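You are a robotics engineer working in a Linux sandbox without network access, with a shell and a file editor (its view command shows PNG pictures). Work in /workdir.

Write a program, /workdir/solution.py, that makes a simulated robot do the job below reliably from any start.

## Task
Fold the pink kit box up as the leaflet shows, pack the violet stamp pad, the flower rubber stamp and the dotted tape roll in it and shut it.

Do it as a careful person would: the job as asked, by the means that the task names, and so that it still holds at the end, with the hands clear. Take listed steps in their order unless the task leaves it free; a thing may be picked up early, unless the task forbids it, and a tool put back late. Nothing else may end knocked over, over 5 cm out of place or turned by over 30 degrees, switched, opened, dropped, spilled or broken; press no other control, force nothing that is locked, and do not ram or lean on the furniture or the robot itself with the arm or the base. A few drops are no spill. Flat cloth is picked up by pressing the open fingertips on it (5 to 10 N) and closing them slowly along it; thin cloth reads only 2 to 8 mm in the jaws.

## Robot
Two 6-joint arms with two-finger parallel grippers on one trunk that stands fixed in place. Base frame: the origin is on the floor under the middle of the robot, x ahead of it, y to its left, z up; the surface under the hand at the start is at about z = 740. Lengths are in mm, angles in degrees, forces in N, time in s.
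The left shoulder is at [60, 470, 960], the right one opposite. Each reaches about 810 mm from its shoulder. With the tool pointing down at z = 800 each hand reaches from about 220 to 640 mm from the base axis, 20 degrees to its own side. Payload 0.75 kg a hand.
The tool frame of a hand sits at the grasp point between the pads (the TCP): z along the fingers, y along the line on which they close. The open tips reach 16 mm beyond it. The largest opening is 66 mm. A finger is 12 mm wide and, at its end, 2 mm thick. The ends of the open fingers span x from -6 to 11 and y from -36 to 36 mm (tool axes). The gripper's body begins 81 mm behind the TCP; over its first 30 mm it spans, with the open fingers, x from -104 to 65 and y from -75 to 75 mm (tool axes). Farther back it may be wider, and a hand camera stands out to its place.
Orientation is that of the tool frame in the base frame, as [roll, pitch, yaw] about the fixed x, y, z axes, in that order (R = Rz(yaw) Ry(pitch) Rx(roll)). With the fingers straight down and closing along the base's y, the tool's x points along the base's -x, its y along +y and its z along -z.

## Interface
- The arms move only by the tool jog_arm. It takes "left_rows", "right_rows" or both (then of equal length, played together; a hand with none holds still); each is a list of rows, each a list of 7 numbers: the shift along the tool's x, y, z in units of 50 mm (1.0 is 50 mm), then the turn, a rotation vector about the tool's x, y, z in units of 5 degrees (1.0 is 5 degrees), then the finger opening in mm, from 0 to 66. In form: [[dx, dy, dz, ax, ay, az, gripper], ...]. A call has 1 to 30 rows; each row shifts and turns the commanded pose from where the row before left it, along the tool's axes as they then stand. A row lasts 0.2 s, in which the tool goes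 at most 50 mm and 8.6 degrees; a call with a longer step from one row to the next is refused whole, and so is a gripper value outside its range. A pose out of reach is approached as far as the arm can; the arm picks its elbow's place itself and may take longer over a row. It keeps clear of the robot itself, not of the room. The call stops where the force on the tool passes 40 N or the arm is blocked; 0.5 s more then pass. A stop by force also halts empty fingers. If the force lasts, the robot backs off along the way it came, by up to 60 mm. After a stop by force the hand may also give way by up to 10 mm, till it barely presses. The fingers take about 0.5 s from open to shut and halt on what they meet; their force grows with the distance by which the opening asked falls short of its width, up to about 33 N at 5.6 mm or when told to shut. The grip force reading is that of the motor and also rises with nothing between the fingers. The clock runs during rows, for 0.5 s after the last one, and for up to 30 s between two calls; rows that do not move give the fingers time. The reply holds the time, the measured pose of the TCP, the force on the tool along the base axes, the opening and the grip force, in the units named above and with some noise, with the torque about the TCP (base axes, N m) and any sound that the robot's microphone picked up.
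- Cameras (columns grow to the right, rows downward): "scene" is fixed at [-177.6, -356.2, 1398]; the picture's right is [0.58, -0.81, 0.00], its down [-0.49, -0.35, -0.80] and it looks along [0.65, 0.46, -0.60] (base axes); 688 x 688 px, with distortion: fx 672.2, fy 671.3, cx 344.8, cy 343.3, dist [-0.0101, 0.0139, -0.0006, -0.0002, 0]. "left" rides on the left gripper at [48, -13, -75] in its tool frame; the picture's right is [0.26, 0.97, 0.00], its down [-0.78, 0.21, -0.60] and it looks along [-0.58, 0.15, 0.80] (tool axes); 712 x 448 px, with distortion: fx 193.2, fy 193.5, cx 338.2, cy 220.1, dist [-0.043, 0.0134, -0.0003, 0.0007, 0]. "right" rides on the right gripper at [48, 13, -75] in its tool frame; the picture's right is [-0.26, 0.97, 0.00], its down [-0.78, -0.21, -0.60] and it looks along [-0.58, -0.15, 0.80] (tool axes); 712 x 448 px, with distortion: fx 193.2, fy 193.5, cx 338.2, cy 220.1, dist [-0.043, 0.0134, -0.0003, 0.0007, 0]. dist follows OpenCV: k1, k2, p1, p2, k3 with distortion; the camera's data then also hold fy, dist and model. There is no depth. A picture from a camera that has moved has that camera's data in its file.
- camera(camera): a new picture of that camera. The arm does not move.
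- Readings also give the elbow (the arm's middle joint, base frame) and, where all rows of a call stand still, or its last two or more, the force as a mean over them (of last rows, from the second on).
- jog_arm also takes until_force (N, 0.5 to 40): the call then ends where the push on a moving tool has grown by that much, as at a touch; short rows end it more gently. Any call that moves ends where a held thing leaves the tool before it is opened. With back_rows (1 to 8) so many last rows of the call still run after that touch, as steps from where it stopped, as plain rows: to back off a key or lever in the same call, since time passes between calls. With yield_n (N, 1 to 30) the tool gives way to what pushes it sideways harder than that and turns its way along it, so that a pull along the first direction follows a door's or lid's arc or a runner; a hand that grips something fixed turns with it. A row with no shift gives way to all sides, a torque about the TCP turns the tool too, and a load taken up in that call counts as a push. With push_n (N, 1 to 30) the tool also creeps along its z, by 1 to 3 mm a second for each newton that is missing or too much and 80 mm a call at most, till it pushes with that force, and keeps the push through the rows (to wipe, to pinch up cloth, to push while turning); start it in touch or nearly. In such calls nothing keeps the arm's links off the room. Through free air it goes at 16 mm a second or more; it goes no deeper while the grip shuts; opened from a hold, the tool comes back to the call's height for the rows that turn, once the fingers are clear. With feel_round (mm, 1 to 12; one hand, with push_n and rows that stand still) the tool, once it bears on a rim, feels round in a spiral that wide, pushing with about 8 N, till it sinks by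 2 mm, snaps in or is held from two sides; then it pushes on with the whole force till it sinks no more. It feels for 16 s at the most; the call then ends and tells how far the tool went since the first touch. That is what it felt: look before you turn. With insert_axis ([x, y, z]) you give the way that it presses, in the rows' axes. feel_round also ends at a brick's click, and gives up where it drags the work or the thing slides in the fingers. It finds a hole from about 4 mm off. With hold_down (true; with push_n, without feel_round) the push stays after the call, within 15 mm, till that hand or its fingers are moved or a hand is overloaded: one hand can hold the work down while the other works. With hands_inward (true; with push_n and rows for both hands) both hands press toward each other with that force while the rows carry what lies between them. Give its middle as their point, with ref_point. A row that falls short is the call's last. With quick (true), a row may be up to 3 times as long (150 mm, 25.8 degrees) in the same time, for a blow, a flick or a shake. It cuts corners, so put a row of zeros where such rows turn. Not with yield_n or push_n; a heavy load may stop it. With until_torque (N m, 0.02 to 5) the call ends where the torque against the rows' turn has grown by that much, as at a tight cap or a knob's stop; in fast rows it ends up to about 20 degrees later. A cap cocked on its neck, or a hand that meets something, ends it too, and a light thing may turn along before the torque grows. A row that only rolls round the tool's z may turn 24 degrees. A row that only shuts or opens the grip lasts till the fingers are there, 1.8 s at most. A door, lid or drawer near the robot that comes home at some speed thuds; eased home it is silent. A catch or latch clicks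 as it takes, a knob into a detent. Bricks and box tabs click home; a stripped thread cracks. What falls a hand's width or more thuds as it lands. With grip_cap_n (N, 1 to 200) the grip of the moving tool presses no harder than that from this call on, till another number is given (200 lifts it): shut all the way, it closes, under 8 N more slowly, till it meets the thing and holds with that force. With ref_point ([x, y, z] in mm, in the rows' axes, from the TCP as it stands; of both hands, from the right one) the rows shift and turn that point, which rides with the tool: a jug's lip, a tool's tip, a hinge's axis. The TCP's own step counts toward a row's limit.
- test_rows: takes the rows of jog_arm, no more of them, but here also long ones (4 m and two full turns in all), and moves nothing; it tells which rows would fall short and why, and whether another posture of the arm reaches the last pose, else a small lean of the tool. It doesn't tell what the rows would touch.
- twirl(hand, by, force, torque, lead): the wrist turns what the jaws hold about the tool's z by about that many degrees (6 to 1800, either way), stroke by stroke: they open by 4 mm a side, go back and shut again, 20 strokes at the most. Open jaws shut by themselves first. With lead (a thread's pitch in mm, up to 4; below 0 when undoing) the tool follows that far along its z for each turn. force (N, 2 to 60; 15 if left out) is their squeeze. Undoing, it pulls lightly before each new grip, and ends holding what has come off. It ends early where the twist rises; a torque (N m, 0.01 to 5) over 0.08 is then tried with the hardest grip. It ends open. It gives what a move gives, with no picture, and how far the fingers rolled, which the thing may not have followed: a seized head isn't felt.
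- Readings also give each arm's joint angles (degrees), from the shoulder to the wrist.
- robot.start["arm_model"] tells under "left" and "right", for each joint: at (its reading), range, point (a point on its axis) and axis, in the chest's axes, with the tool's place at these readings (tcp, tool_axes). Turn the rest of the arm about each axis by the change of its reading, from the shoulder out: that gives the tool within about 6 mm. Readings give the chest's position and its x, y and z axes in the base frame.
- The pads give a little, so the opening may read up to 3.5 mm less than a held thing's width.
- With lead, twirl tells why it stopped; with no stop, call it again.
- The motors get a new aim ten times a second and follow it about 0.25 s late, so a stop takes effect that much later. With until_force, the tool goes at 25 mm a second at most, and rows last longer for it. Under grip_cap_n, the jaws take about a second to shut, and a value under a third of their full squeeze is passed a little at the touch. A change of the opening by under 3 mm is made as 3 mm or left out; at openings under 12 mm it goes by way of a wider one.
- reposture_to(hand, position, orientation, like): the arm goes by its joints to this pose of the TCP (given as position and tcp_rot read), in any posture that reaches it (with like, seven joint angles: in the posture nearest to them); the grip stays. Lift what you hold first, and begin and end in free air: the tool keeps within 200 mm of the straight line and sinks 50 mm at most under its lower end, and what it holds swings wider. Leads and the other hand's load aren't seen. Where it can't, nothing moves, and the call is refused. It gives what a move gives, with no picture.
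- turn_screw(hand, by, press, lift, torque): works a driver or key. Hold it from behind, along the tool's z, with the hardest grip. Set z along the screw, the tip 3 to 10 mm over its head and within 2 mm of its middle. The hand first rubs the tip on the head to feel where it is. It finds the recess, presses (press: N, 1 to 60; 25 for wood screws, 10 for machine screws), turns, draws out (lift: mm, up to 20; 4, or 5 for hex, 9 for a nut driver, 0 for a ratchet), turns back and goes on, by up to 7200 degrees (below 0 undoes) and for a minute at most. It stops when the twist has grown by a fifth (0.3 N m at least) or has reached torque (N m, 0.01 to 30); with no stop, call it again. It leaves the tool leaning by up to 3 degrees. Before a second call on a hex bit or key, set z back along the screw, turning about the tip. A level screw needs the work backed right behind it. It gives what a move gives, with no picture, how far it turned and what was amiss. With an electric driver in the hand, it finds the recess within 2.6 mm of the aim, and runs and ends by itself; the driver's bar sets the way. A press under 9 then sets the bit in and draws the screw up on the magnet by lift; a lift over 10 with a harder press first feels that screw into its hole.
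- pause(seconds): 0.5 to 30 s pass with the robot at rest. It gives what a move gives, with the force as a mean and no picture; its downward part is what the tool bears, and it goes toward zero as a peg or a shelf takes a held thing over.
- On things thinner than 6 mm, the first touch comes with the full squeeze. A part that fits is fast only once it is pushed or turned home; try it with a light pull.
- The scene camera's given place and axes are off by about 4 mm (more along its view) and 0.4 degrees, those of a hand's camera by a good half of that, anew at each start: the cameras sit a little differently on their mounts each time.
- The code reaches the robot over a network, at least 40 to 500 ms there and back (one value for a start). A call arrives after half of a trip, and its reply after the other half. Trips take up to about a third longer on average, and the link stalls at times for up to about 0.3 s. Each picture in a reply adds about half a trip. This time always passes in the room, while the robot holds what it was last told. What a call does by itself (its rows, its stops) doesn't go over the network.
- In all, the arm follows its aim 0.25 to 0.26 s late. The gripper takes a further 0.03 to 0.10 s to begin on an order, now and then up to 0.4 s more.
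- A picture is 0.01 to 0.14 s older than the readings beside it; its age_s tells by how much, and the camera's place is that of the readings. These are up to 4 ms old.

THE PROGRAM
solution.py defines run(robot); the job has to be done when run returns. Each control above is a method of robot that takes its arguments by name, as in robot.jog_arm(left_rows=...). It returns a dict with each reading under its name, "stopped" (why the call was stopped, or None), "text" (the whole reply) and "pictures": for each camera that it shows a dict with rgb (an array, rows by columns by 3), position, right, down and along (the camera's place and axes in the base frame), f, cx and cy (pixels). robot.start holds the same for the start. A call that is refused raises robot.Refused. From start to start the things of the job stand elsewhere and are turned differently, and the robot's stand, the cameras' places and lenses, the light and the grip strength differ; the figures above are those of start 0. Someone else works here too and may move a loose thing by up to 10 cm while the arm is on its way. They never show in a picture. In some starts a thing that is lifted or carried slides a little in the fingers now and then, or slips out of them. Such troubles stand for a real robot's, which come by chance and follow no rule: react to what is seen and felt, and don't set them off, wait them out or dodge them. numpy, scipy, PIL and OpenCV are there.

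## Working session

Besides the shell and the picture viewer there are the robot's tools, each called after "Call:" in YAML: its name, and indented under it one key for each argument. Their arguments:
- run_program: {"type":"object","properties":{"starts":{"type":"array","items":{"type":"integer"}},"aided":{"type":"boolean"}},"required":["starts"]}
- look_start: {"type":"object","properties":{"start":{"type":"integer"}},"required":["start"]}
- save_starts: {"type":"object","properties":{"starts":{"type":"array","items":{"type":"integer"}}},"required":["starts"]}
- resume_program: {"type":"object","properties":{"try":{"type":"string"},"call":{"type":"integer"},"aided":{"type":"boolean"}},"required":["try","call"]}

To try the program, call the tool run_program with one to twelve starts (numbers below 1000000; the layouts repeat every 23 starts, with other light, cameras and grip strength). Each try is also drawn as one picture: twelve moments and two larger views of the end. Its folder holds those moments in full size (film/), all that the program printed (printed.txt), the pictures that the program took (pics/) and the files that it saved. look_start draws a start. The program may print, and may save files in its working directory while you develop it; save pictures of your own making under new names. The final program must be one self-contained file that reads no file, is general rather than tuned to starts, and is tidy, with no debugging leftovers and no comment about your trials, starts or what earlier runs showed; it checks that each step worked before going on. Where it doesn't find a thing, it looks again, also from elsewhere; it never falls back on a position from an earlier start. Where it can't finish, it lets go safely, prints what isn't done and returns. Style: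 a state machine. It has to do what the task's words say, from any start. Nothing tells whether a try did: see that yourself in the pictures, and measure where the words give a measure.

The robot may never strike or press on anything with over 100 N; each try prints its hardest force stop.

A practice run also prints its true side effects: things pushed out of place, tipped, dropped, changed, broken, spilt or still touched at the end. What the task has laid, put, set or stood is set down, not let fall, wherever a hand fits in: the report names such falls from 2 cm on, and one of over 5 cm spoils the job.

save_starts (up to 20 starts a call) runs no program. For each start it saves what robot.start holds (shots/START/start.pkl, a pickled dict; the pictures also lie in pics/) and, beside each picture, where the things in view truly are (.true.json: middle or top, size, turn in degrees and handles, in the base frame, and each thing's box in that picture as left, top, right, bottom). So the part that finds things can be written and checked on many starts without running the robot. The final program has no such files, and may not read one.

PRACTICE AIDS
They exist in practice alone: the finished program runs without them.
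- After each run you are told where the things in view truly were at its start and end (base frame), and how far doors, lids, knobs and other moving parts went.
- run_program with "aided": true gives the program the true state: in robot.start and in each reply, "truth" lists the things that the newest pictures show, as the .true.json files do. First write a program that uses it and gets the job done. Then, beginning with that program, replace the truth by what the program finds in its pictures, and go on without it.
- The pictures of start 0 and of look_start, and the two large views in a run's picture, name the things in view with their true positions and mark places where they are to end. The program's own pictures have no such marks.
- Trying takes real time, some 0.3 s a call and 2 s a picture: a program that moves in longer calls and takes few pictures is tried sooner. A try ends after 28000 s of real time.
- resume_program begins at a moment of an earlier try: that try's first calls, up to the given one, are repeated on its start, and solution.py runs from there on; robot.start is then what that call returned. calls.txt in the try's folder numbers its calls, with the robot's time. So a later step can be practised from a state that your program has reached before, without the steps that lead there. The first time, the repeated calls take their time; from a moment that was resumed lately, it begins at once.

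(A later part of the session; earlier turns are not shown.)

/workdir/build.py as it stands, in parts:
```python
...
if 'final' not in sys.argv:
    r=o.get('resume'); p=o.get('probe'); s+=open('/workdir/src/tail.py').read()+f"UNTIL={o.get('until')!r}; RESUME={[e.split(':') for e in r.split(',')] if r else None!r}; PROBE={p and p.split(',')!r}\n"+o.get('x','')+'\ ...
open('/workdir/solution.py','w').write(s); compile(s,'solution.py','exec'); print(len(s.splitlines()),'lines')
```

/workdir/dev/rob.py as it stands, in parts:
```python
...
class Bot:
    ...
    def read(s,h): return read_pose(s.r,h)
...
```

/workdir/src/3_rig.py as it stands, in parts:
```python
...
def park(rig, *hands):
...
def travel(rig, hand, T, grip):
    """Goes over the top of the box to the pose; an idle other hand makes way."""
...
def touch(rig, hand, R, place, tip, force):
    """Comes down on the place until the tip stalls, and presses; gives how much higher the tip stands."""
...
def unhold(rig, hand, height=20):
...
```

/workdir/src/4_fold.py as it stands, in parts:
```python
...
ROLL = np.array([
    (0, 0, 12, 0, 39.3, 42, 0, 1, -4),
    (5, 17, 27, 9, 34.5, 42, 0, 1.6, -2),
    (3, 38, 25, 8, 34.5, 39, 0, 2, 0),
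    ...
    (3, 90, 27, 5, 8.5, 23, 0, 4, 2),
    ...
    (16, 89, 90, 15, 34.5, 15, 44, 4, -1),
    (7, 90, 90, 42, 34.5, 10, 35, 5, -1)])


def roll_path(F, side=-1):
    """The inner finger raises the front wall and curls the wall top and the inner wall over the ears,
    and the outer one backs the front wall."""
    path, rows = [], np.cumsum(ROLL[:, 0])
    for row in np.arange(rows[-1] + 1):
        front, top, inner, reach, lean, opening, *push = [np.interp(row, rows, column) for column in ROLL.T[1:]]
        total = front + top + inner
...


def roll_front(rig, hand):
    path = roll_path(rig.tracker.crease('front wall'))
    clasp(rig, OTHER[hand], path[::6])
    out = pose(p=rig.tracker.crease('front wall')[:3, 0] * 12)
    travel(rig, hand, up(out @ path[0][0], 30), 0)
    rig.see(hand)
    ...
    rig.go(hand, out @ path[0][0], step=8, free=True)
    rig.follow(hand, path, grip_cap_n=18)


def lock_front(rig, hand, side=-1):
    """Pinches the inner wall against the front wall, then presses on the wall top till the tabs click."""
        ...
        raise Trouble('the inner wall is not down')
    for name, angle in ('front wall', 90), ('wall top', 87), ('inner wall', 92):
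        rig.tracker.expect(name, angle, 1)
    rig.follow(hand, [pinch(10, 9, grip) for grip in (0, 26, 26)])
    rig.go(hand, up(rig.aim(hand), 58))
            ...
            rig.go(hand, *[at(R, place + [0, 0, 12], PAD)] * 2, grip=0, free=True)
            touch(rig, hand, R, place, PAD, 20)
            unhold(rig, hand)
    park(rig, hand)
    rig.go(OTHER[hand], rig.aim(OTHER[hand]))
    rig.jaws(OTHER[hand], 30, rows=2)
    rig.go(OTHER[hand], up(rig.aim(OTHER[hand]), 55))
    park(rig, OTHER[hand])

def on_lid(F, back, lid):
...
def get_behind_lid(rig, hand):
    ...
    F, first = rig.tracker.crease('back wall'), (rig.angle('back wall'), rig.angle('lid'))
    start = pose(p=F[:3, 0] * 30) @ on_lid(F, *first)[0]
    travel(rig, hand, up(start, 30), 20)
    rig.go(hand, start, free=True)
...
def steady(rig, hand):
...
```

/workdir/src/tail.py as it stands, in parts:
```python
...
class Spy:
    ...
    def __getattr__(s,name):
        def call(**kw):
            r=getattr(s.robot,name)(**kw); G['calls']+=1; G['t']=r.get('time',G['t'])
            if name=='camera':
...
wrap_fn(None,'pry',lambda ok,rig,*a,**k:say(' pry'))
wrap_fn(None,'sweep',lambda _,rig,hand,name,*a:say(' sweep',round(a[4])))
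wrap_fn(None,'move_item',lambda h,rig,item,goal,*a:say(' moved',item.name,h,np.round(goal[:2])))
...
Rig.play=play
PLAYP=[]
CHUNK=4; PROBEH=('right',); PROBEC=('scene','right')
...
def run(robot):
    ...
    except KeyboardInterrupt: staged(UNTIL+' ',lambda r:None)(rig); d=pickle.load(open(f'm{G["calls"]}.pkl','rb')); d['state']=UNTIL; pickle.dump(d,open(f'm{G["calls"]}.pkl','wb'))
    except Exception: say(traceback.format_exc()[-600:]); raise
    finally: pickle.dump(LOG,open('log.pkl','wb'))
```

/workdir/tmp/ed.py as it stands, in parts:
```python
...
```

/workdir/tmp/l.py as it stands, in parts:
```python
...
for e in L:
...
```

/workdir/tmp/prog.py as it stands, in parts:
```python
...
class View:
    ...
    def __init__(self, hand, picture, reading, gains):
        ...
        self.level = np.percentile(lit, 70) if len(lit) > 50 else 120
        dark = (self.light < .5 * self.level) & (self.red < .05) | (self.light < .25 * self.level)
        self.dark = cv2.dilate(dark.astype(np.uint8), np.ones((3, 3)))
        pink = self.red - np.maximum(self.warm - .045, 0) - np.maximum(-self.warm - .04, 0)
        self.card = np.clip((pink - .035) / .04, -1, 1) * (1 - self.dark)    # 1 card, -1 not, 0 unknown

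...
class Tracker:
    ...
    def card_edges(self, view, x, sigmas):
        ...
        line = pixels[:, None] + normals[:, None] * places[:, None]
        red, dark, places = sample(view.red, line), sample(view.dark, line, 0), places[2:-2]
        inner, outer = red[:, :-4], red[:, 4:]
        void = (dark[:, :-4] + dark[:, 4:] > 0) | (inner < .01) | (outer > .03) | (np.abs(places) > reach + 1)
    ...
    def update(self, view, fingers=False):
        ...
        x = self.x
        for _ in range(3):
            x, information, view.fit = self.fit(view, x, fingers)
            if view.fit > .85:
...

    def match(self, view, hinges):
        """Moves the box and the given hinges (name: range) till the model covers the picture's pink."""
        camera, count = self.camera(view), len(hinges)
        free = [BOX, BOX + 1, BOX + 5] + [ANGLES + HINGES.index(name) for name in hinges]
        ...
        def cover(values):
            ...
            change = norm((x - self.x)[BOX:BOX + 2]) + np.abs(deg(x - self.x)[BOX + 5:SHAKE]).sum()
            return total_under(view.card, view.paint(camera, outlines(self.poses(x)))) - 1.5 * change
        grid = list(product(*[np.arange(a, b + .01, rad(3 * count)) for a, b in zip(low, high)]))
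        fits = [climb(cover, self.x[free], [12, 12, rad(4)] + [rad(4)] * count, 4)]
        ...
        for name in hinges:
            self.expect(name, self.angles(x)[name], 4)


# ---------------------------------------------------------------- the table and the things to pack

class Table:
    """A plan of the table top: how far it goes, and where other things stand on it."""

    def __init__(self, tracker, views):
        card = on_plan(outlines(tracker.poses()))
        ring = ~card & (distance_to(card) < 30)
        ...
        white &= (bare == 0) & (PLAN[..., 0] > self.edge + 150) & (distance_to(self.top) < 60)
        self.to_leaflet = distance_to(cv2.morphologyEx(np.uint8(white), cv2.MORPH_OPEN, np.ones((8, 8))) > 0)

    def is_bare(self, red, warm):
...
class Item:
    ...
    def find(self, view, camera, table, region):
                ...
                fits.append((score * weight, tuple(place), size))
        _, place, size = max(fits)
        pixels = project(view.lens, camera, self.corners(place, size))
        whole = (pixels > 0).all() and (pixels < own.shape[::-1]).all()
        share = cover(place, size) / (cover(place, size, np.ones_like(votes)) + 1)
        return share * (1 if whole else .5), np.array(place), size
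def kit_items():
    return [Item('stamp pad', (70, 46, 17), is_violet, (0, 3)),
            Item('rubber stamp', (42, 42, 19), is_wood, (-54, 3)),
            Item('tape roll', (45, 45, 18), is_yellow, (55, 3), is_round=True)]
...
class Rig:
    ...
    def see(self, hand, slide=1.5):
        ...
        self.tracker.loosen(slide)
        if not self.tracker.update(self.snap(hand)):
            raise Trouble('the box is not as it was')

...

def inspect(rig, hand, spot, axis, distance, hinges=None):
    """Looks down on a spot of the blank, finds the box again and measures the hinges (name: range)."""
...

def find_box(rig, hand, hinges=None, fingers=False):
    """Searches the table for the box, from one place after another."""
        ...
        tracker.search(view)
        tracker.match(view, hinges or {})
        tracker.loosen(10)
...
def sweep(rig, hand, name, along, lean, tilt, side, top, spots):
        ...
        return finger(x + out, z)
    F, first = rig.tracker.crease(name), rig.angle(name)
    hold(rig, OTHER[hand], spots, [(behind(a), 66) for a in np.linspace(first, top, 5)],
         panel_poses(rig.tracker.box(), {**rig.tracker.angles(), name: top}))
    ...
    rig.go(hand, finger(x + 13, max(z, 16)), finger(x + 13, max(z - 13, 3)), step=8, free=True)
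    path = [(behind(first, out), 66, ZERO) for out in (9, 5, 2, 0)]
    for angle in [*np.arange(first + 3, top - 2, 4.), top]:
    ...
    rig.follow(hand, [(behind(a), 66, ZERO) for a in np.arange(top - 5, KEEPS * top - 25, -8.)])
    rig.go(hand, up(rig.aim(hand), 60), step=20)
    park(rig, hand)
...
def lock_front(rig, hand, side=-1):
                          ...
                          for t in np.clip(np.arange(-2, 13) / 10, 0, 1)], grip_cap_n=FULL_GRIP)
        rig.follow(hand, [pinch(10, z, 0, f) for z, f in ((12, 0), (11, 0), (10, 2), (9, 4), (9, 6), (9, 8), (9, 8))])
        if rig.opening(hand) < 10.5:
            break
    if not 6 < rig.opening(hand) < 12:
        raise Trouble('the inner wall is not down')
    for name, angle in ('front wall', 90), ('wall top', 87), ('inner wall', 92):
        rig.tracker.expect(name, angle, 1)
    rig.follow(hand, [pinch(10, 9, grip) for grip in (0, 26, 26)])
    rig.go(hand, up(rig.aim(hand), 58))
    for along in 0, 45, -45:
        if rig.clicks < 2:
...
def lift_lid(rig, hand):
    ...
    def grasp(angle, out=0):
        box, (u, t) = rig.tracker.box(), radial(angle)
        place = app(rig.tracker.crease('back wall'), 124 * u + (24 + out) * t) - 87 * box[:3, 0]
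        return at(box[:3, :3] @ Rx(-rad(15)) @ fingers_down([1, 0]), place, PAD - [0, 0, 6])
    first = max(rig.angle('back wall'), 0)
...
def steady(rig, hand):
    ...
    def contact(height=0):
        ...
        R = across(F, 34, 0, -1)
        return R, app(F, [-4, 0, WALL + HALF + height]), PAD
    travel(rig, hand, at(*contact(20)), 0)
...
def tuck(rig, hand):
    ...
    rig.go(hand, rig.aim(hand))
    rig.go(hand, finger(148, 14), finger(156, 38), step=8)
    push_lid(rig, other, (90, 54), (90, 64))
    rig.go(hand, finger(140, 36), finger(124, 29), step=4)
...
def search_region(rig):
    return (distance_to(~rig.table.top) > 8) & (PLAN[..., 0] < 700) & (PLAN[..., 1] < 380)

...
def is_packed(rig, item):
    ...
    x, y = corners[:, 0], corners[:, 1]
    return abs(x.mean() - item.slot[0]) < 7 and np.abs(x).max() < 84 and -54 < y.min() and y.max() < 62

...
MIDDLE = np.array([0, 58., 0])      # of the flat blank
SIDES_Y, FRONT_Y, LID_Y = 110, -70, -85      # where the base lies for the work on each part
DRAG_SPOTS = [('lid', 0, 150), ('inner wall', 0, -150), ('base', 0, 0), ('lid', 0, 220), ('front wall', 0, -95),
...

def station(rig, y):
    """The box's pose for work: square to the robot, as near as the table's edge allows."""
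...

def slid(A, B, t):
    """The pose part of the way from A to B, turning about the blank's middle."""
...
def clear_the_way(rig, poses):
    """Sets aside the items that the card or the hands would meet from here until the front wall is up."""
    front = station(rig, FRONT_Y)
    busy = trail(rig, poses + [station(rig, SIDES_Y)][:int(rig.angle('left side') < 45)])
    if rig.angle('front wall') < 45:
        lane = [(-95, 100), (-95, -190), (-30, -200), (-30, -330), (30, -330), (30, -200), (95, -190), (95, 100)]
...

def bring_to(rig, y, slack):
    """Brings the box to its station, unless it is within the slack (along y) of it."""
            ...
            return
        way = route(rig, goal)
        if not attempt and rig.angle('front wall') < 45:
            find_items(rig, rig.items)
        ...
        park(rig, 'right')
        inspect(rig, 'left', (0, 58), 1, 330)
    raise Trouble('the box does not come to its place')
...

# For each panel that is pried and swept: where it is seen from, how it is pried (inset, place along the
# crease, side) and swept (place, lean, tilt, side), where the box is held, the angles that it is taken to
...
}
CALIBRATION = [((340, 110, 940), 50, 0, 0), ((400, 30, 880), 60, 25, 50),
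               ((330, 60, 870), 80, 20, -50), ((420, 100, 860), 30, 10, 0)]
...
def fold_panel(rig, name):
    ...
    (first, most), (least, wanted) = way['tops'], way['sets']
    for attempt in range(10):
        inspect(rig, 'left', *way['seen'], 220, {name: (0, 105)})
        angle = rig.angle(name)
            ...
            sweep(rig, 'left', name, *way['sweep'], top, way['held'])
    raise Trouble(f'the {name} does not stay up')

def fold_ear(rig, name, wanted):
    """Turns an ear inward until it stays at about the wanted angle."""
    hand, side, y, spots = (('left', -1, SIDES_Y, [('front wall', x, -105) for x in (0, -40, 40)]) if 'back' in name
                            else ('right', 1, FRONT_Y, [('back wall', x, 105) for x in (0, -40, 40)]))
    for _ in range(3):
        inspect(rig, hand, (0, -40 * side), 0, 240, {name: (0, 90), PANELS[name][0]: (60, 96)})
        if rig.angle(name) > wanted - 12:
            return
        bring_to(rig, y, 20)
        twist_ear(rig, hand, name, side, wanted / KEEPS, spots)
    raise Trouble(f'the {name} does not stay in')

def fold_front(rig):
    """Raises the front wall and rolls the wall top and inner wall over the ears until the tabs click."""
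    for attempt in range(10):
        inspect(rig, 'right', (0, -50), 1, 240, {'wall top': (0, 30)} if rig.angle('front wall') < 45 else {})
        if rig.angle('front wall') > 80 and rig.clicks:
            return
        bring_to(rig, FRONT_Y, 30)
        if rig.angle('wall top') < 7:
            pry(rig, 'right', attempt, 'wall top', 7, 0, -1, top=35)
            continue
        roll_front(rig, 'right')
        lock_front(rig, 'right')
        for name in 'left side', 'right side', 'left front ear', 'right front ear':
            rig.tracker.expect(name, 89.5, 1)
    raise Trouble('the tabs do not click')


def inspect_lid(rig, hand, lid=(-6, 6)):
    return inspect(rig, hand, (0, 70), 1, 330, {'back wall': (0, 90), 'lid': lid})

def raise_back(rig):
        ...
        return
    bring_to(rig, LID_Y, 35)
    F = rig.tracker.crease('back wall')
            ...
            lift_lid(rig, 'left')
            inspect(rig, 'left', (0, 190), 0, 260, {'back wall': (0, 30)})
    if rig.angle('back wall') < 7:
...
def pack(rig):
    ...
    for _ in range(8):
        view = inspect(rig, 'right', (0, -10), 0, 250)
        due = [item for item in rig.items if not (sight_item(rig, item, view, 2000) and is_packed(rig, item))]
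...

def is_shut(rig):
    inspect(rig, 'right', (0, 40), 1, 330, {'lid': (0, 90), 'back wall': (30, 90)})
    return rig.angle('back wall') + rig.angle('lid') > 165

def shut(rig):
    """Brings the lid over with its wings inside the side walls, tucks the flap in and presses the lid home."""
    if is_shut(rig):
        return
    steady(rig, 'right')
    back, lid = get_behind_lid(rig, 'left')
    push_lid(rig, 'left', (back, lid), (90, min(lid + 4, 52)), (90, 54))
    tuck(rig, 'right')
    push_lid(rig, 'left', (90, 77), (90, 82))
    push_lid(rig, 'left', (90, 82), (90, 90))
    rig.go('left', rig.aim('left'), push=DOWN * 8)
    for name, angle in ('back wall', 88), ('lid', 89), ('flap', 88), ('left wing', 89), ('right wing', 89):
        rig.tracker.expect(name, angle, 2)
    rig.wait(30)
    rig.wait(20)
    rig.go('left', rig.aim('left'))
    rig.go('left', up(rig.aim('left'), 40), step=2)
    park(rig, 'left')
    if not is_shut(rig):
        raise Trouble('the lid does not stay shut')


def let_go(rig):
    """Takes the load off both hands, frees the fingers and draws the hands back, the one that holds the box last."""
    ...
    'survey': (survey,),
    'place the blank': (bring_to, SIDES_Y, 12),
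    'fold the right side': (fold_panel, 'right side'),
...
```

View /workdir/tmp/v.png

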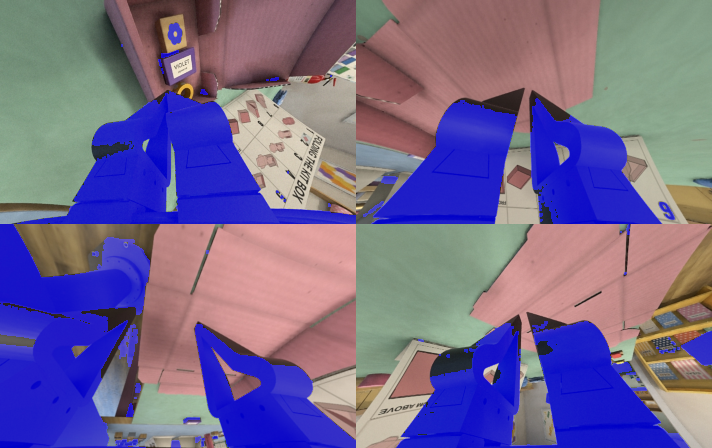

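```bash
cd /workdir/tmp && cat > e.py <<'E'
from ed import *
# ---- vision
sub('2_',"""        dark = (self.light < .5 * self.level) & (self.red < .05) | (self.light < .25 * self.level)
        self.dark = cv2.dilate(dark.astype(np.uint8), np.ones((3, 3)))
        pink = self.red - np.maximum(self.warm - .045, 0) - np.maximum(-self.warm - .04, 0)
""","""        dark = (self.light < .5 * self.level) & (np.abs(self.red - .005) < .045) | (self.light < .25 * self.level)
        self.dark = cv2.dilate(cv2.morphologyEx(np.uint8(dark), cv2.MORPH_OPEN, np.ones((3, 3))), np.ones((3, 3)))
        self.pink = self.red - np.maximum(self.warm - .06, 0)
        pink = self.red - np.maximum(self.warm - .045, 0) - np.maximum(-self.warm - .04, 0)
""")
sub('2_',"""        red, dark, places = sample(view.red, line), sample(view.dark, line, 0), places[2:-2]
        inner, outer = red[:, :-4], red[:, 4:]""","""        pink, dark, places = sample(view.pink, line), sample(view.dark, line, 0), places[2:-2]
        inner, outer = pink[:, :-4], pink[:, 4:]""")
sub('2_','''    def match(self, view, hinges):
        """Moves the box and the given hinges (name: range) till the model covers the picture's pink."""
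        camera, count = self.camera(view), len(hinges)''','''    def match(self, views, hinges):
        """Moves the box and the given hinges (name: range) till the model covers the pictures' pink."""
        cameras, count = [self.camera(view) for view in views], len(hinges)''')
sub('2_',"""            return total_under(view.card, view.paint(camera, outlines(self.poses(x)))) - 1.5 * change
""","""            shapes = outlines(self.poses(x))
            return sum(total_under(v.card, v.paint(c, shapes)) for v, c in zip(views, cameras)) - 1.5 * change
""")
sub('2_',"""            self.expect(name, self.angles(x)[name], 4)
""","""            self.expect(name, self.angles(x)[name], 4)

    def has_moved(self, view):
        \"\"\"Whether the picture's pink puts the box somewhere else.\"\"\"
        before = self.x.copy(), self.P.copy()
        self.match([view], {})
        shift = norm((self.x - before[0])[BOX:BOX + 2])
        self.x, self.P = before
        return shift > 9
""")
sub('2_',"""        self.to_leaflet = distance_to(cv2.morphologyEx(np.uint8(white), cv2.MORPH_OPEN, np.ones((8, 8))) > 0)
""","""        patches = cv2.connectedComponents(cv2.morphologyEx(np.uint8(white), cv2.MORPH_OPEN, np.ones((8, 8))))[1]
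        self.to_leaflet = distance_to((patches > 0) & (np.bincount(patches.ravel())[patches] > 250))
""")
sub('2_',"""        _, place, size = max(fits)
""","""        _, place, size = max(fits)
        if plan_value(np.float32(region), [place[:2]])[0] < .5:
            return 0, None, None
""")
sub('2_',"(-54, 3)","(-54, 3)"); sub('2_',"(55, 3)","(53, 3)")
# ---- rig
sub('3_',"""        if not self.tracker.update(self.snap(hand)):
            raise Trouble('the box is not as it was')""","""        view = self.snap(hand)
        if not self.tracker.update(view) and self.tracker.has_moved(view):
            raise Trouble('the box is not where it was')""")
cut('3_',"def inspect(","def find_box",'''def inspect(rig, hand, spots, axis, distance, hinges=None):
    """Looks down on spots of the blank, finds the box again and measures the hinges (name: range)."""
    tracker, hinges = rig.tracker, hinges or {}
    for attempt in range(3):
        box = tracker.box()
        views = [look_down(rig, hand, app(box, [*spot, 0]), box[:3, axis], distance + 50 * attempt) for spot in spots]
        before = tracker.x.copy(), tracker.P.copy()
        tracker.match(views, hinges)
        if any([tracker.update(view) for view in views]):
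            return views[0]
        tracker.x, tracker.P = before
        if attempt and not rig.pressing(OTHER[hand]):
            find_box(rig, hand, hinges)
    raise Trouble('the box does not look as it should')


''')
sub('3_',"tracker.match(view, hinges or {})","tracker.match([view], hinges or {})")
# ---- fold
sub('4_',"""    F, first = rig.tracker.crease(name), rig.angle(name)
    hold(rig, OTHER[hand], spots, [(behind(a), 66)""","""
    def pushing(angle):
        u, t = radial(angle)
        push = 4 * t * min((angle - first + 10) / 35, 1) - 5 * u * np.clip((75 - angle) / 30, 0, 1)
        return behind(angle), 66, F[:3, :3] @ push

    def reached():
        x, _, z = app(inv(F) @ rig.now(hand), lowest_tip(across(F, lean, tilt, side), 66, side))
        return deg(np.arctan2(z, x)) % 360
    F, first = rig.tracker.crease(name), rig.angle(name)
    hold(rig, OTHER[hand], spots, [(behind(a), 66)""")
cut('4_',"    path = [(behind(first, out), 66, ZERO) for out","    rig.go(hand, up(rig.aim(hand), 60), step=20)","""    angle = top - 10
    rig.follow(hand, [(behind(first, out), 66, ZERO) for out in (9, 5, 2, 0)]
               + [pushing(a) for a in [*np.arange(first + 3, angle - 2, 4.), angle]])
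    rig.tracker.expect(name, KEEPS * top, 6)
    rig.wait(3)
    while reached() < top - 1.5 and angle < top + 14:
        angle += np.clip(.7 * (top - reached()), 2, 6)
        rig.follow(hand, [pushing(angle)])
        rig.wait(2)
    rig.wait(30)
    rig.follow(hand, [(behind(a), 66, ZERO) for a in np.arange(top - 5, KEEPS * top - 25, -8.)])
""")
sub('4_',"""        rig.follow(hand, [pinch(10, z, 0, f) for z, f in ((12, 0), (11, 0), (10, 2), (9, 4), (9, 6), (9, 8), (9, 8))])
        if rig.opening(hand) < 10.5:
            break
""","""        if rig.opening(hand) < 10.5:
            break
        rig.follow(hand, [pinch(10, z, 0, f) for z, f in ((12, 0), (11, 0), (10, 2), (9, 4), (9, 6), (9, 8), (9, 8))])
        if rig.opening(hand) < 10.5:
            break
""") if 0 else None
sub('4_',"""    rig.follow(hand, [pinch(10, 9, grip) for grip in (0, 26, 26)])
    rig.go(hand, up(rig.aim(hand), 58))
""","""    rig.follow(hand, [pinch(10, 9, 0, f) for f in (8, 8, 11, 14, 17, 20, 22, 22, 22)], grip_cap_n=10)
    rig.follow(hand, [pinch(10, 9, 26, f) for f in (22, 18, 14)], grip_cap_n=FULL_GRIP)
    rig.go(hand, pinch(10, 9, 26)[0])
    rig.go(hand, up(rig.aim(hand), 58))
""")
sub('4_',"""    \"\"\"Pinches the inner wall against the front wall, then presses on the wall top till the tabs click.\"\"\"""",
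"""    \"\"\"Pinches the inner wall against the front wall, strokes it down with a light grip so that its tabs find
    their slots, and presses on the wall top till they click.\"\"\"""")
sub('4_',"124 * u + (24 + out) * t","118 * u + (24 + out) * t"); sub('4_',"Rx(-rad(15))","Rx(-rad(6))")
sub('4_',"app(F, [-4, 0, WALL + HALF + height]), PAD","app(F, [-6, 0, WALL + HALF + height]), PAD")
sub('4_',"finger(148, 14), finger(156, 38), step=8)\n    push_lid(rig, other, (90, 54), (90, 64))","finger(148, 14), finger(161, 42), step=8)\n    push_lid(rig, other, (90, 51), (90, 64))")
sub('6_',"(90, min(lid + 4, 52)), (90, 54))","(90, min(lid + 4, 49)), (90, 51))")
# ---- move
sub('5_',"(distance_to(~rig.table.top) > 8)","(distance_to(~rig.table.top) > 24)")
sub('5_',"np.abs(x).max() < 84","np.abs(x).max() < 82")
sub('5_',"SIDES_Y, FRONT_Y, LID_Y = 110, -70, -85      # where the base lies for the work on each part",
"""# where the base lies for the work on each part, and how far off it may be along x and y
STATIONS = {'right side': (390, 110, 12, 25), 'left side': (404, 110, 10, 30), 'back ears': (395, 110, 20, 25),
            'front': (390, -70, 14, 28), 'lid': (397, -85, 13, 35)}""")
cut('5_',"def station(","def slid",'''def station(part):
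    """The box's pose for the work on a part: square to the robot."""
    return flat_pose(*STATIONS[part][:2], 0, TABLE + HALF)


''')
sub('5_',"station(rig, FRONT_Y)","station('front')"); sub('5_',"station(rig, SIDES_Y)","station('left side')")
cut('5_',"def bring_to(","        way = route",'''def bring_to(rig, part):
    """Brings the box to the station for a part, unless it is near enough."""
    goal, slack = station(part), STATIONS[part][2:]
    for attempt in range(12):
        box = rig.tracker.box()
        off = goal[:3, 3] - box[:3, 3]
        if (np.abs(off[:2]) < slack).all() and abs(yaw_of(box)) < 5:
            return
''')
sub('5_',"inspect(rig, 'left', (0, 58), 1, 330)","inspect(rig, 'left', [MIDDLE[:2]], 1, 330)")
# ---- job
cut('6_',"# For each panel that is pried","CALIBRATION","""# For each panel that is pried and swept: its station, the spots that it is seen from, how it is pried (inset,
# place along the crease, side) and swept (place, lean, tilt, side), the angles that it is taken to at first and
# at most, its least and wanted set, and where the box is held.
FOLDS = {
    'right side': dict(station='right side', seen=([(0, 0), (125, 0)], 0), pry=(11, 45, 1), sweep=(45, 5, 10, -1),
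                       tops=(135, 141), sets=(77, 81), held=[('base', x, y) for x in (-30, 0) for y in (-50, -25)]),
    'left side': dict(station='left side', seen=([(0, 0), (-125, 0)], 0), pry=(11, -45, -1), sweep=(-45, 10, 0, -1),
                      tops=(134, 141), sets=(77, 81), held=[('base', x, y) for x in (30, 0) for y in (-50, -25)]),
    'left wing': dict(station='lid', seen=([(0, 195), (-115, 195)], 0), pry=(18, -215, 1), sweep=(-215, 10, 0, -1),
                      tops=(149, 170), sets=(87, 91), held=[('lid', x, y) for x in (0, 30, 60) for y in (140, 165)]),
    'right wing': dict(station='lid', seen=([(0, 195), (115, 195)], 0), pry=(18, 218, 1), sweep=(215, 10, 20, 1),
                       tops=(149, 170), sets=(87, 91), held=[('lid', x, y) for x in (-40, 0) for y in (140, 165)]),
    'flap': dict(station='lid', seen=([(0, 165), (0, 280)], 1), pry=(18, 0, 1), sweep=(-40, 20, 0, 1),
                 tops=(128, 150), sets=(70, 78), held=[('lid', x, y) for x in (-40, 0, 30) for y in (140, 165)]),
}
""")
sub('6_',"inspect(rig, 'left', (0, 58), 1, 330)","inspect(rig, 'left', [MIDDLE[:2]], 1, 330)")
cut('6_',"    for attempt in range(10):\n        inspect(rig, 'left', *way","    raise Trouble(f'the {name} does not stay up')","""    for attempt in range(8):
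        inspect(rig, 'left', *way['seen'], 220, {name: (0, 105)})
        angle = rig.angle(name)
        if angle >= least or top == most and angle > least - 7:
            return
        bring_to(rig, way['station'])
        if angle < (20 if top else 9):
            pry(rig, 'left', attempt, name, *way['pry'])
            top = None
        else:
            top = min(top + (wanted - angle) / KEEPS, most) if top and angle > 60 else first
            sweep(rig, 'left', name, *way['sweep'], top, way['held'])
""")
cut('6_',"    hand, side, y, spots = ((","    for _ in range(3):\n        inspect(rig, hand, (0, -40","""    hand, side, part, panel = ('left', -1, 'back ears', 'front wall') if 'back' in name else (
        'right', 1, 'front', 'back wall')
""")
sub('6_',"inspect(rig, hand, (0, -40 * side), 0, 240,","inspect(rig, hand, [(0, -40 * side)], 0, 240,")
sub('6_',"bring_to(rig, y, 20)\n        twist_ear(rig, hand, name, side, wanted / KEEPS, spots)","bring_to(rig, part)\n        twist_ear(rig, hand, name, side, wanted / KEEPS, [(panel, x, 105 * side) for x in (0, -40, 40)])")
sub('6_',"inspect(rig, 'right', (0, -50), 1, 240,","inspect(rig, 'right', [(0, -50)], 1, 240,")
sub('6_',"bring_to(rig, FRONT_Y, 30)","bring_to(rig, 'front')")
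sub('6_',"inspect(rig, hand, (0, 70), 1, 330,","inspect(rig, hand, [(0, 70)], 1, 330,")
sub('6_',"bring_to(rig, LID_Y, 35)","bring_to(rig, 'lid')")
sub('6_',"inspect(rig, 'left', (0, 190), 0, 260,","inspect(rig, 'left', [(0, 190)], 0, 260,")
sub('6_',"inspect(rig, 'right', (0, -10), 0, 250)","inspect(rig, 'right', [(0, -10)], 0, 250)")
sub('6_',"inspect(rig, 'right', (0, 40), 1, 330,","inspect(rig, 'right', [(0, 40)], 1, 330,")
sub('6_',"(bring_to, SIDES_Y, 12)","(bring_to, 'right side')")
E
python3 e.py && cd .. && python3 build.py && grep -n "SIDES_Y\|LID_Y\|FRONT_Y" src/*.py; cd tmp; cat > d.py <<'E'
from m import *
for run,c in [('053_start0',c) for c in (758,767,776,785,794,427)]+[('053_start2',820),('053_start7',790),('053_start2',872),('053_start3',510)]:
    tr,v,e=load(run,c); x=tr.x.copy(); P=tr.P.copy(); tr.match([v],{}); d=(tr.x-x)[24:26]; tr.x,tr.P=x.copy(),P; tr.update(v); print(run[-1],c,np.round(d,1),round(v.fit,2),np.round((tr.x-x)[24:26],1))
E
python3 d.py
```

```text
2002 lines
0 758 [ 0. -3.] 0.48 [0. 0.]
0 767 [ 0. -3.] 0.48 [0. 0.]
0 776 [-1.5 -1.5] 0.48 [0. 0.]
0 785 [-3. -3.] 0.5 [0. 0.]
0 794 [-1.5 -3. ] 0.52 [-1.5 -3.6]
0 427 [ 0.  -1.5] 0.56 [-0.1 -1.3]
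2 820 [1.5 3. ] 0.61 [-0.1  0.6]
7 790 [4.5 1.5] 0.63 [ 0.1 -0.4]
2 872 [0. 0.] 0.4 [0. 0.]
3 510 [-6. 12.] 0.34 [0. 0.]
```

```bash
cd /workdir/tmp && cat > e.py <<'E'
from ed import *
sub('4_',"""    (7, 90, 90, 42, 34.5, 10, 35, 5, -1)])
""","""    (7, 90, 90, 42, 34.5, 10, 35, 5, -1)])
REROLL = np.array([                         # for a front that has sprung open again
    (0, 48, 45, 50, 34.5, 25, 52, 0, 0),
    (4, 52, 50, 58, 34.5, 25, 42, 1, 0),
    (10, 89, 52, 55, 34.5, 18, 45, 3, 0),
    (10, 90, 85, 55, 34.5, 10, 33, 4, -1)])
""")
sub('4_',"def roll_path(F, side=-1):","def roll_path(F, keys, side=-1):")
sub('4_',"np.cumsum(ROLL[:, 0])","np.cumsum(keys[:, 0])"); sub('4_',"for column in ROLL.T[1:]","for column in keys.T[1:]")
sub('4_',"def roll_front(rig, hand):","def roll_front(rig, hand, keys):")
sub('4_',"roll_path(rig.tracker.crease('front wall'))","roll_path(rig.tracker.crease('front wall'), keys)",2)
sub('4_',"travel(rig, hand, up(out @ path[0][0], 30), 0)","travel(rig, hand, up(out @ path[0][0], 30), path[0][1])")
sub('4_',"""    rig.follow(hand, path, grip_cap_n=18)
""","""    rig.follow(hand, path, grip_cap_n=18)
    for name, angle in ('front wall', 48), ('wall top', 51), ('inner wall', 61):
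        rig.tracker.expect(name, angle, 5)
""")
sub('4_',"""    for name, angle in ('front wall', 90), ('wall top', 87), ('inner wall', 92):
        rig.tracker.expect(name, angle, 1)
""","")
sub('4_',"""            touch(rig, hand, R, place, PAD, 20)
            unhold(rig, hand)
    park(rig, hand)
""","""            touch(rig, hand, R, place, PAD, 20)
            unhold(rig, hand)
    if rig.clicks:
        for name, angle in LOCKED.items():
            rig.tracker.expect(name, angle, 1)
    park(rig, hand)
""")
sub('4_',"""

def roll_path(""","""LOCKED = {'front wall': 89.5, 'wall top': 82, 'inner wall': 97, 'left side': 89, 'right side': 89,
          'left front ear': 89.5, 'right front ear': 89.5}


def roll_path(""")
sub('4_',"""    start = pose(p=F[:3, 0] * 30) @ on_lid(F, *first)[0]
""","""    start = pose(p=F[:3, 0] * 30 if sum(first) < 110 else -DOWN * 15) @ on_lid(F, *first)[0]
""")
cut('6_',"def fold_front(rig):","def inspect_lid",'''def fold_front(rig):
    """Raises the front wall and rolls the wall top and inner wall over the ears until the tabs click."""
    for attempt in range(8):
        flat = rig.angle('front wall') < 20
        inspect(rig, 'right', [(0, -50), (0, -150)], 1, 240, {'wall top': (0, 30)} if flat else {'front wall': (25, 90)})
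        if rig.angle('front wall') > 80 and rig.clicks:
            for name, angle in LOCKED.items():
                rig.tracker.expect(name, angle, 1)
            return
        bring_to(rig, 'front')
        if flat and rig.angle('wall top') < 7:
            pry(rig, 'right', attempt, 'wall top', 7, 0, -1, top=35)
        else:
            roll_front(rig, 'right', ROLL if flat else REROLL)
            lock_front(rig, 'right')
    raise Trouble('the tabs do not click')


''')
sub('6_',"""            for name, angle in LOCKED.items():
                rig.tracker.expect(name, angle, 1)
""","")
cut('6_',"def is_shut(rig):","def let_go",'''def shut(rig):
    """Brings the lid over with its wings inside the side walls, tucks the flap in and presses the lid home."""
    for _ in range(3):
        inspect(rig, 'right', [(0, 40), (-110, 0)], 1, 300, {'lid': (0, 90), 'back wall': (30, 90)})
        slope = 180 - rig.angle('back wall') - rig.angle('lid')
        if slope < 6:
            return
        if slope > 16:
            steady(rig, 'right')
            back, lid = get_behind_lid(rig, 'left')
            push_lid(rig, 'left', (back, lid), (90, min(lid + 4, 49)), (90, 51))
            tuck(rig, 'right')
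            push_lid(rig, 'left', (90, 77), (90, 90))
        else:
            push_lid(rig, 'left', get_behind_lid(rig, 'left'), (90, 90))
        press_lid(rig, 'left')
        park(rig, 'left')
    raise Trouble('the lid does not stay shut')


''')
s=open('/workdir/src/4_fold.py').read()
s=s.rstrip('\n')+'''


def press_lid(rig, hand):
    """Holds the lid down till its creases have taken their set, and lifts off slowly."""
    rig.go(hand, rig.aim(hand), push=DOWN * 8)
    for name, angle in ('back wall', 88), ('lid', 89):
        rig.tracker.expect(name, angle, 2)
    rig.wait(30)
    rig.wait(20)
    rig.go(hand, rig.aim(hand))
    rig.go(hand, up(rig.aim(hand), 40), step=2)


'''
open('/workdir/src/4_fold.py','w').write(s)
sub('5_',"if rig.angle('front wall') < 45:","if rig.angle('front wall') < 20:"); sub('5_',"if not attempt and rig.angle('front wall') < 45:","if not attempt and rig.angle('front wall') < 20:")
E
python3 e.py && cd .. && tail -c 200 src/3_rig.py | cat -A | tail -3; python3 - <<'E'
s=open('/workdir/src/tail.py').read()
s=s.replace("r=getattr(s.robot,name)(**kw); G['calls']+=1;","if G['calls']>MAXC: raise SystemExit\n            r=getattr(s.robot,name)(**kw); G['calls']+=1;")
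s=s.replace("PLAYP=[]","PLAYP=[]; MAXC=1150").replace("    except Exception: say(","    except SystemExit: say('ABORT')\n    except Exception: say(")
s=s.replace("wrap_fn(None,'sweep',lambda _,rig,hand,name,*a:say(' sweep',round(a[4])))","wrap_fn(None,'sweep',lambda _,rig,hand,name,*a:say(' sweep',round(a[4])))")
open('/workdir/src/tail.py','w').write(s)
E
python3 build.py resume=053_start6:377 "until=fold the left wing" "x=TRIES=1; PLAYP=[('lock_front','front wall,top,inner')]"
```

```text
    raise Trouble('the box is not to be found')$
$
$
2019 lines
```

Call:
resume_program:
  try: "053_start6"
  call: 377
  aided: true

```text
start 6: the program ran to its end; ended at 1158 s after 79 calls; force stops 0; side effects: none; picture: runs/054_start6/film.png
truly, at the start (base frame, mm): pink kit box middle [419.0, 54.0, 741.0], turned 22.0 degrees; violet stamp pad middle [342.0, -351.0, 748.0], turned -14.0 degrees; pink kit box inside top [418.0, 55.0, 743.0], turned 22.0 degrees; flower rubber stamp middle [475.0, -371.0, 749.0], turned 63.0 degrees; dotted tape roll middle [421.0, -194.0, 749.0], turned 96.0 degrees; pink kit box left side middle [311.0, 11.0, 741.0], turned to 0.0 degrees (shut 90.0, open 0.0); pink kit box left back ear middle [275.0, 100.0, 741.0], turned to 0.0 degrees (shut 90.0, open 0.0); pink kit box back wall middle [383.0, 143.0, 741.0], turned to -0.0 degrees (shut 90.0, open 0.0); pink kit box left front ear middle [347.0, -80.0, 741.0], turned to -0.0 degrees (shut 90.0, open 0.0); pink kit box front wall middle [455.0, -35.0, 741.0], turned to -0.0 degrees (shut 90.0, open 0.0); pink kit box wall top middle [465.0, -61.0, 741.0], turned to -0.0 degrees (shut 90.0, open 0.0); pink kit box inner wall middle [475.0, -87.0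, 741.0], turned to -0.0 degrees (shut 90.0, open 0.0); pink kit box left lid wing middle [250.0, 191.0, 741.0], turned to 0.0 degrees (shut 90.0, open 0.0); pink kit box right side middle [527.0, 97.0, 741.0], turned to 0.0 degrees (shut 90.0, open 0.0); pink kit box lid middle [349.0, 228.0, 741.0], turned to -0.0 degrees (shut 90.0, open 0.0); pink kit box right back ear middle [491.0, 186.0, 741.0], turned to 0.0 degrees (shut 90.0, open 0.0)
truly, at the end (base frame, mm): pink kit box middle [394.0, -53.0, 742.0], turned -2.0 degrees; violet stamp pad middle [538.0, -297.0, 748.0], turned -136.0 degrees; pink kit box inside top [394.0, -51.0, 743.0], turned -2.0 degrees; flower rubber stamp middle [475.0, -371.0, 749.0], turned 63.0 degrees; dotted tape roll middle [577.0, -377.0, 749.0], turned 95.0 degrees; pink kit box wall top middle [392.0, -121.0, 791.0], turned to 80.7 degrees (shut 90.0, open 0.0); pink kit box front wall middle [392.0, -124.0, 766.0], turned to 89.5 degrees (shut 90.0, open 0.0); pink kit box inner wall middle [392.0, -117.0, 767.0], turned to 98.4 degrees (shut 90.0, open 0.0); pink kit box left front ear middle [330.0, -119.0, 766.0], turned to 89.6 degrees (shut 90.0, open 0.0); pink kit box right side middle [486.0, -55.0, 766.0], turned to 88.7 degrees (shut 90.0, open 0.0); pink kit box left side middle [303.0, -50.0, 766.0], turned to 90.3 degrees (shut 90.0, open 0.0); pink kit box right back ear middle [461.0, 15.0, 767.0], turned to 87.4 degrees (shut 90.0, open 0.0); pink kit box left back ear middle [332.0, 19.0, 766.0], turned to 87.5 degrees (shut 90.0, open 0.0); pink kit box back wall middle [397.0, 44.0, 742.0], turned to -0.1 degrees (shut 90.0, open 0.0); red swatch pad middle [295.0, 530.0, 752.0], turned -90.0 degrees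; spine bar middle [351.0, 530.0, 751.0], turned -90.0 degrees
truly, parts that move: pink kit box left side turns from 90 (shut) to 0 (open) degrees: 0 at the start, 0 to 133.3 on the way, 90.3 at the end; pink kit box left back ear turns from 90 (shut) to 0 (open) degrees: 0 at the start, -0.6 to 147 on the way, 87.5 at the end; pink kit box back wall turns from 90 (shut) to 0 (open) degrees: -0 at the start, -0.8 to 0.5 on the way, -0.1 at the end; pink kit box left front ear turns from 90 (shut) to 0 (open) degrees: -0 at the start, -1.1 to 146.7 on the way, 89.6 at the end; pink kit box front wall turns from 90 (shut) to 0 (open) degrees: -0 at the start, -0.1 to 90.7 on the way, 89.5 at the end; pink kit box wall top turns from 90 (shut) to 0 (open) degrees: -0 at the start, -0 to 97.4 on the way, 80.7 at the end; pink kit box inner wall turns from 90 (shut) to 0 (open) degrees: -0 at the start, -0 to 109.6 on the way, 98.4 at the end; pink kit box left lid wing turns from 90 (shut) to 0 (open) degrees: 0 at the start, 0 to 0.1 on the way, 0.1 at the end
```

```bash
cd /workdir; sed 's/, /,/g' runs/054_start6/dev.txt | cut -c1-120; python3 tmp/l.py 054_start6 420 440 right
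```

```text
377 resumed
377 == fold the front 0
381  insp [395,-55,-1]  wt -1/-0.0
399  pry
404  insp [396,-49,-1]  wt 11/11.9
419  Q lock_front fw=89 iw=69 wt=92 [392,-46] r:F[7,10,0]m[1,3,3]
421  Q lock_front fw=90 iw=110 wt=71 [391,-47] r:F[9,12,-2]m[0,2,-3]
423  Q lock_front fw=90 iw=110 wt=71 [391,-47] r:F[0,2,13]m[0,1,1]
425  Q lock_front fw=90 iw=103 wt=78 [391,-48] r:F[5,8,14]m[-2,1,-8]
427  Q lock_front fw=90 iw=101 wt=78 [391,-48] r:F[-3,-3,-1]m[-1,-5,-8]
429  Q lock_front fw=90 iw=101 wt=78 [391,-48] r:F[0,0,-5]m[1,-3,-2]
431  Q lock_front fw=90 iw=101 wt=78 [391,-48] r:F[0,0,-6]m[1,-3,-3]
433  Q lock_front fw=90 iw=101 wt=78 [391,-48] r:F[-1,0,2]m[0,-5,-4]
438 heard: click,click
440  Q lock_front fw=90 iw=98 wt=81 [391,-48] r:F[0,-1,-5]m[2,0,1]
442  Q lock_front fw=90 iw=98 wt=81 [391,-48] r:F[1,0,-5]m[1,-1,0]
446  Q lock_front fw=90 iw=98 wt=81 [394,-53] l:F[0,0,-5]m[3,-1,0]
448  Q lock_front fw=90 iw=98 wt=81 [394,-53] l:F[-1,2,0]m[3,-2,1]
450  Q lock_front fw=90 iw=98 wt=81 [394,-53] l:F[0,0,-6]m[2,0,2]
456 fit right 0.63
456  insp [400,-54,-1]  fw 88/89.5
456 == fold the left wing  1157
420 1106 r [390, -121, 769] F[9, 12, -2] g8.1
422 1108 r [390, -121, 769] F[0, 2, 13] g8.1
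424 1111 r [389, -121, 761] F[5, 8, 14] g9.0
426 1114 r [390, -127, 761] F[-3, -3, -1] g26.1
428 1115 r [392, -125, 766] F[0, 0, -5] g26.1
430 1118 r [391, -125, 823] F[0, 0, -6] g26.1
432 1119 r [390, -126, 820] F[-1, 0, 2] g0.0
434 1121 r [391, -124, 815] F[-1, 0, 3] g0.0
435 1122 r [391, -123, 813] F[0, 0, 3] g0.0
436 1123 r [391, -123, 811] F[-2, -2, 3] g0.0
437 1124 r [391, -123, 811] F[-1, -2, 6] g0.0
438 1125 r [391, -123, 810] F[-2, -4, 20] g0.0
439 1126 r [392, -122, 812] F[0, -1, -5] g0.0
```

```bash
cd /workdir && python3 build.py "x=TRIES=3; PLAYP=[('tuck+push_lid+press_lid','lid,flap,back wall')]"
```

```text
2019 lines
```

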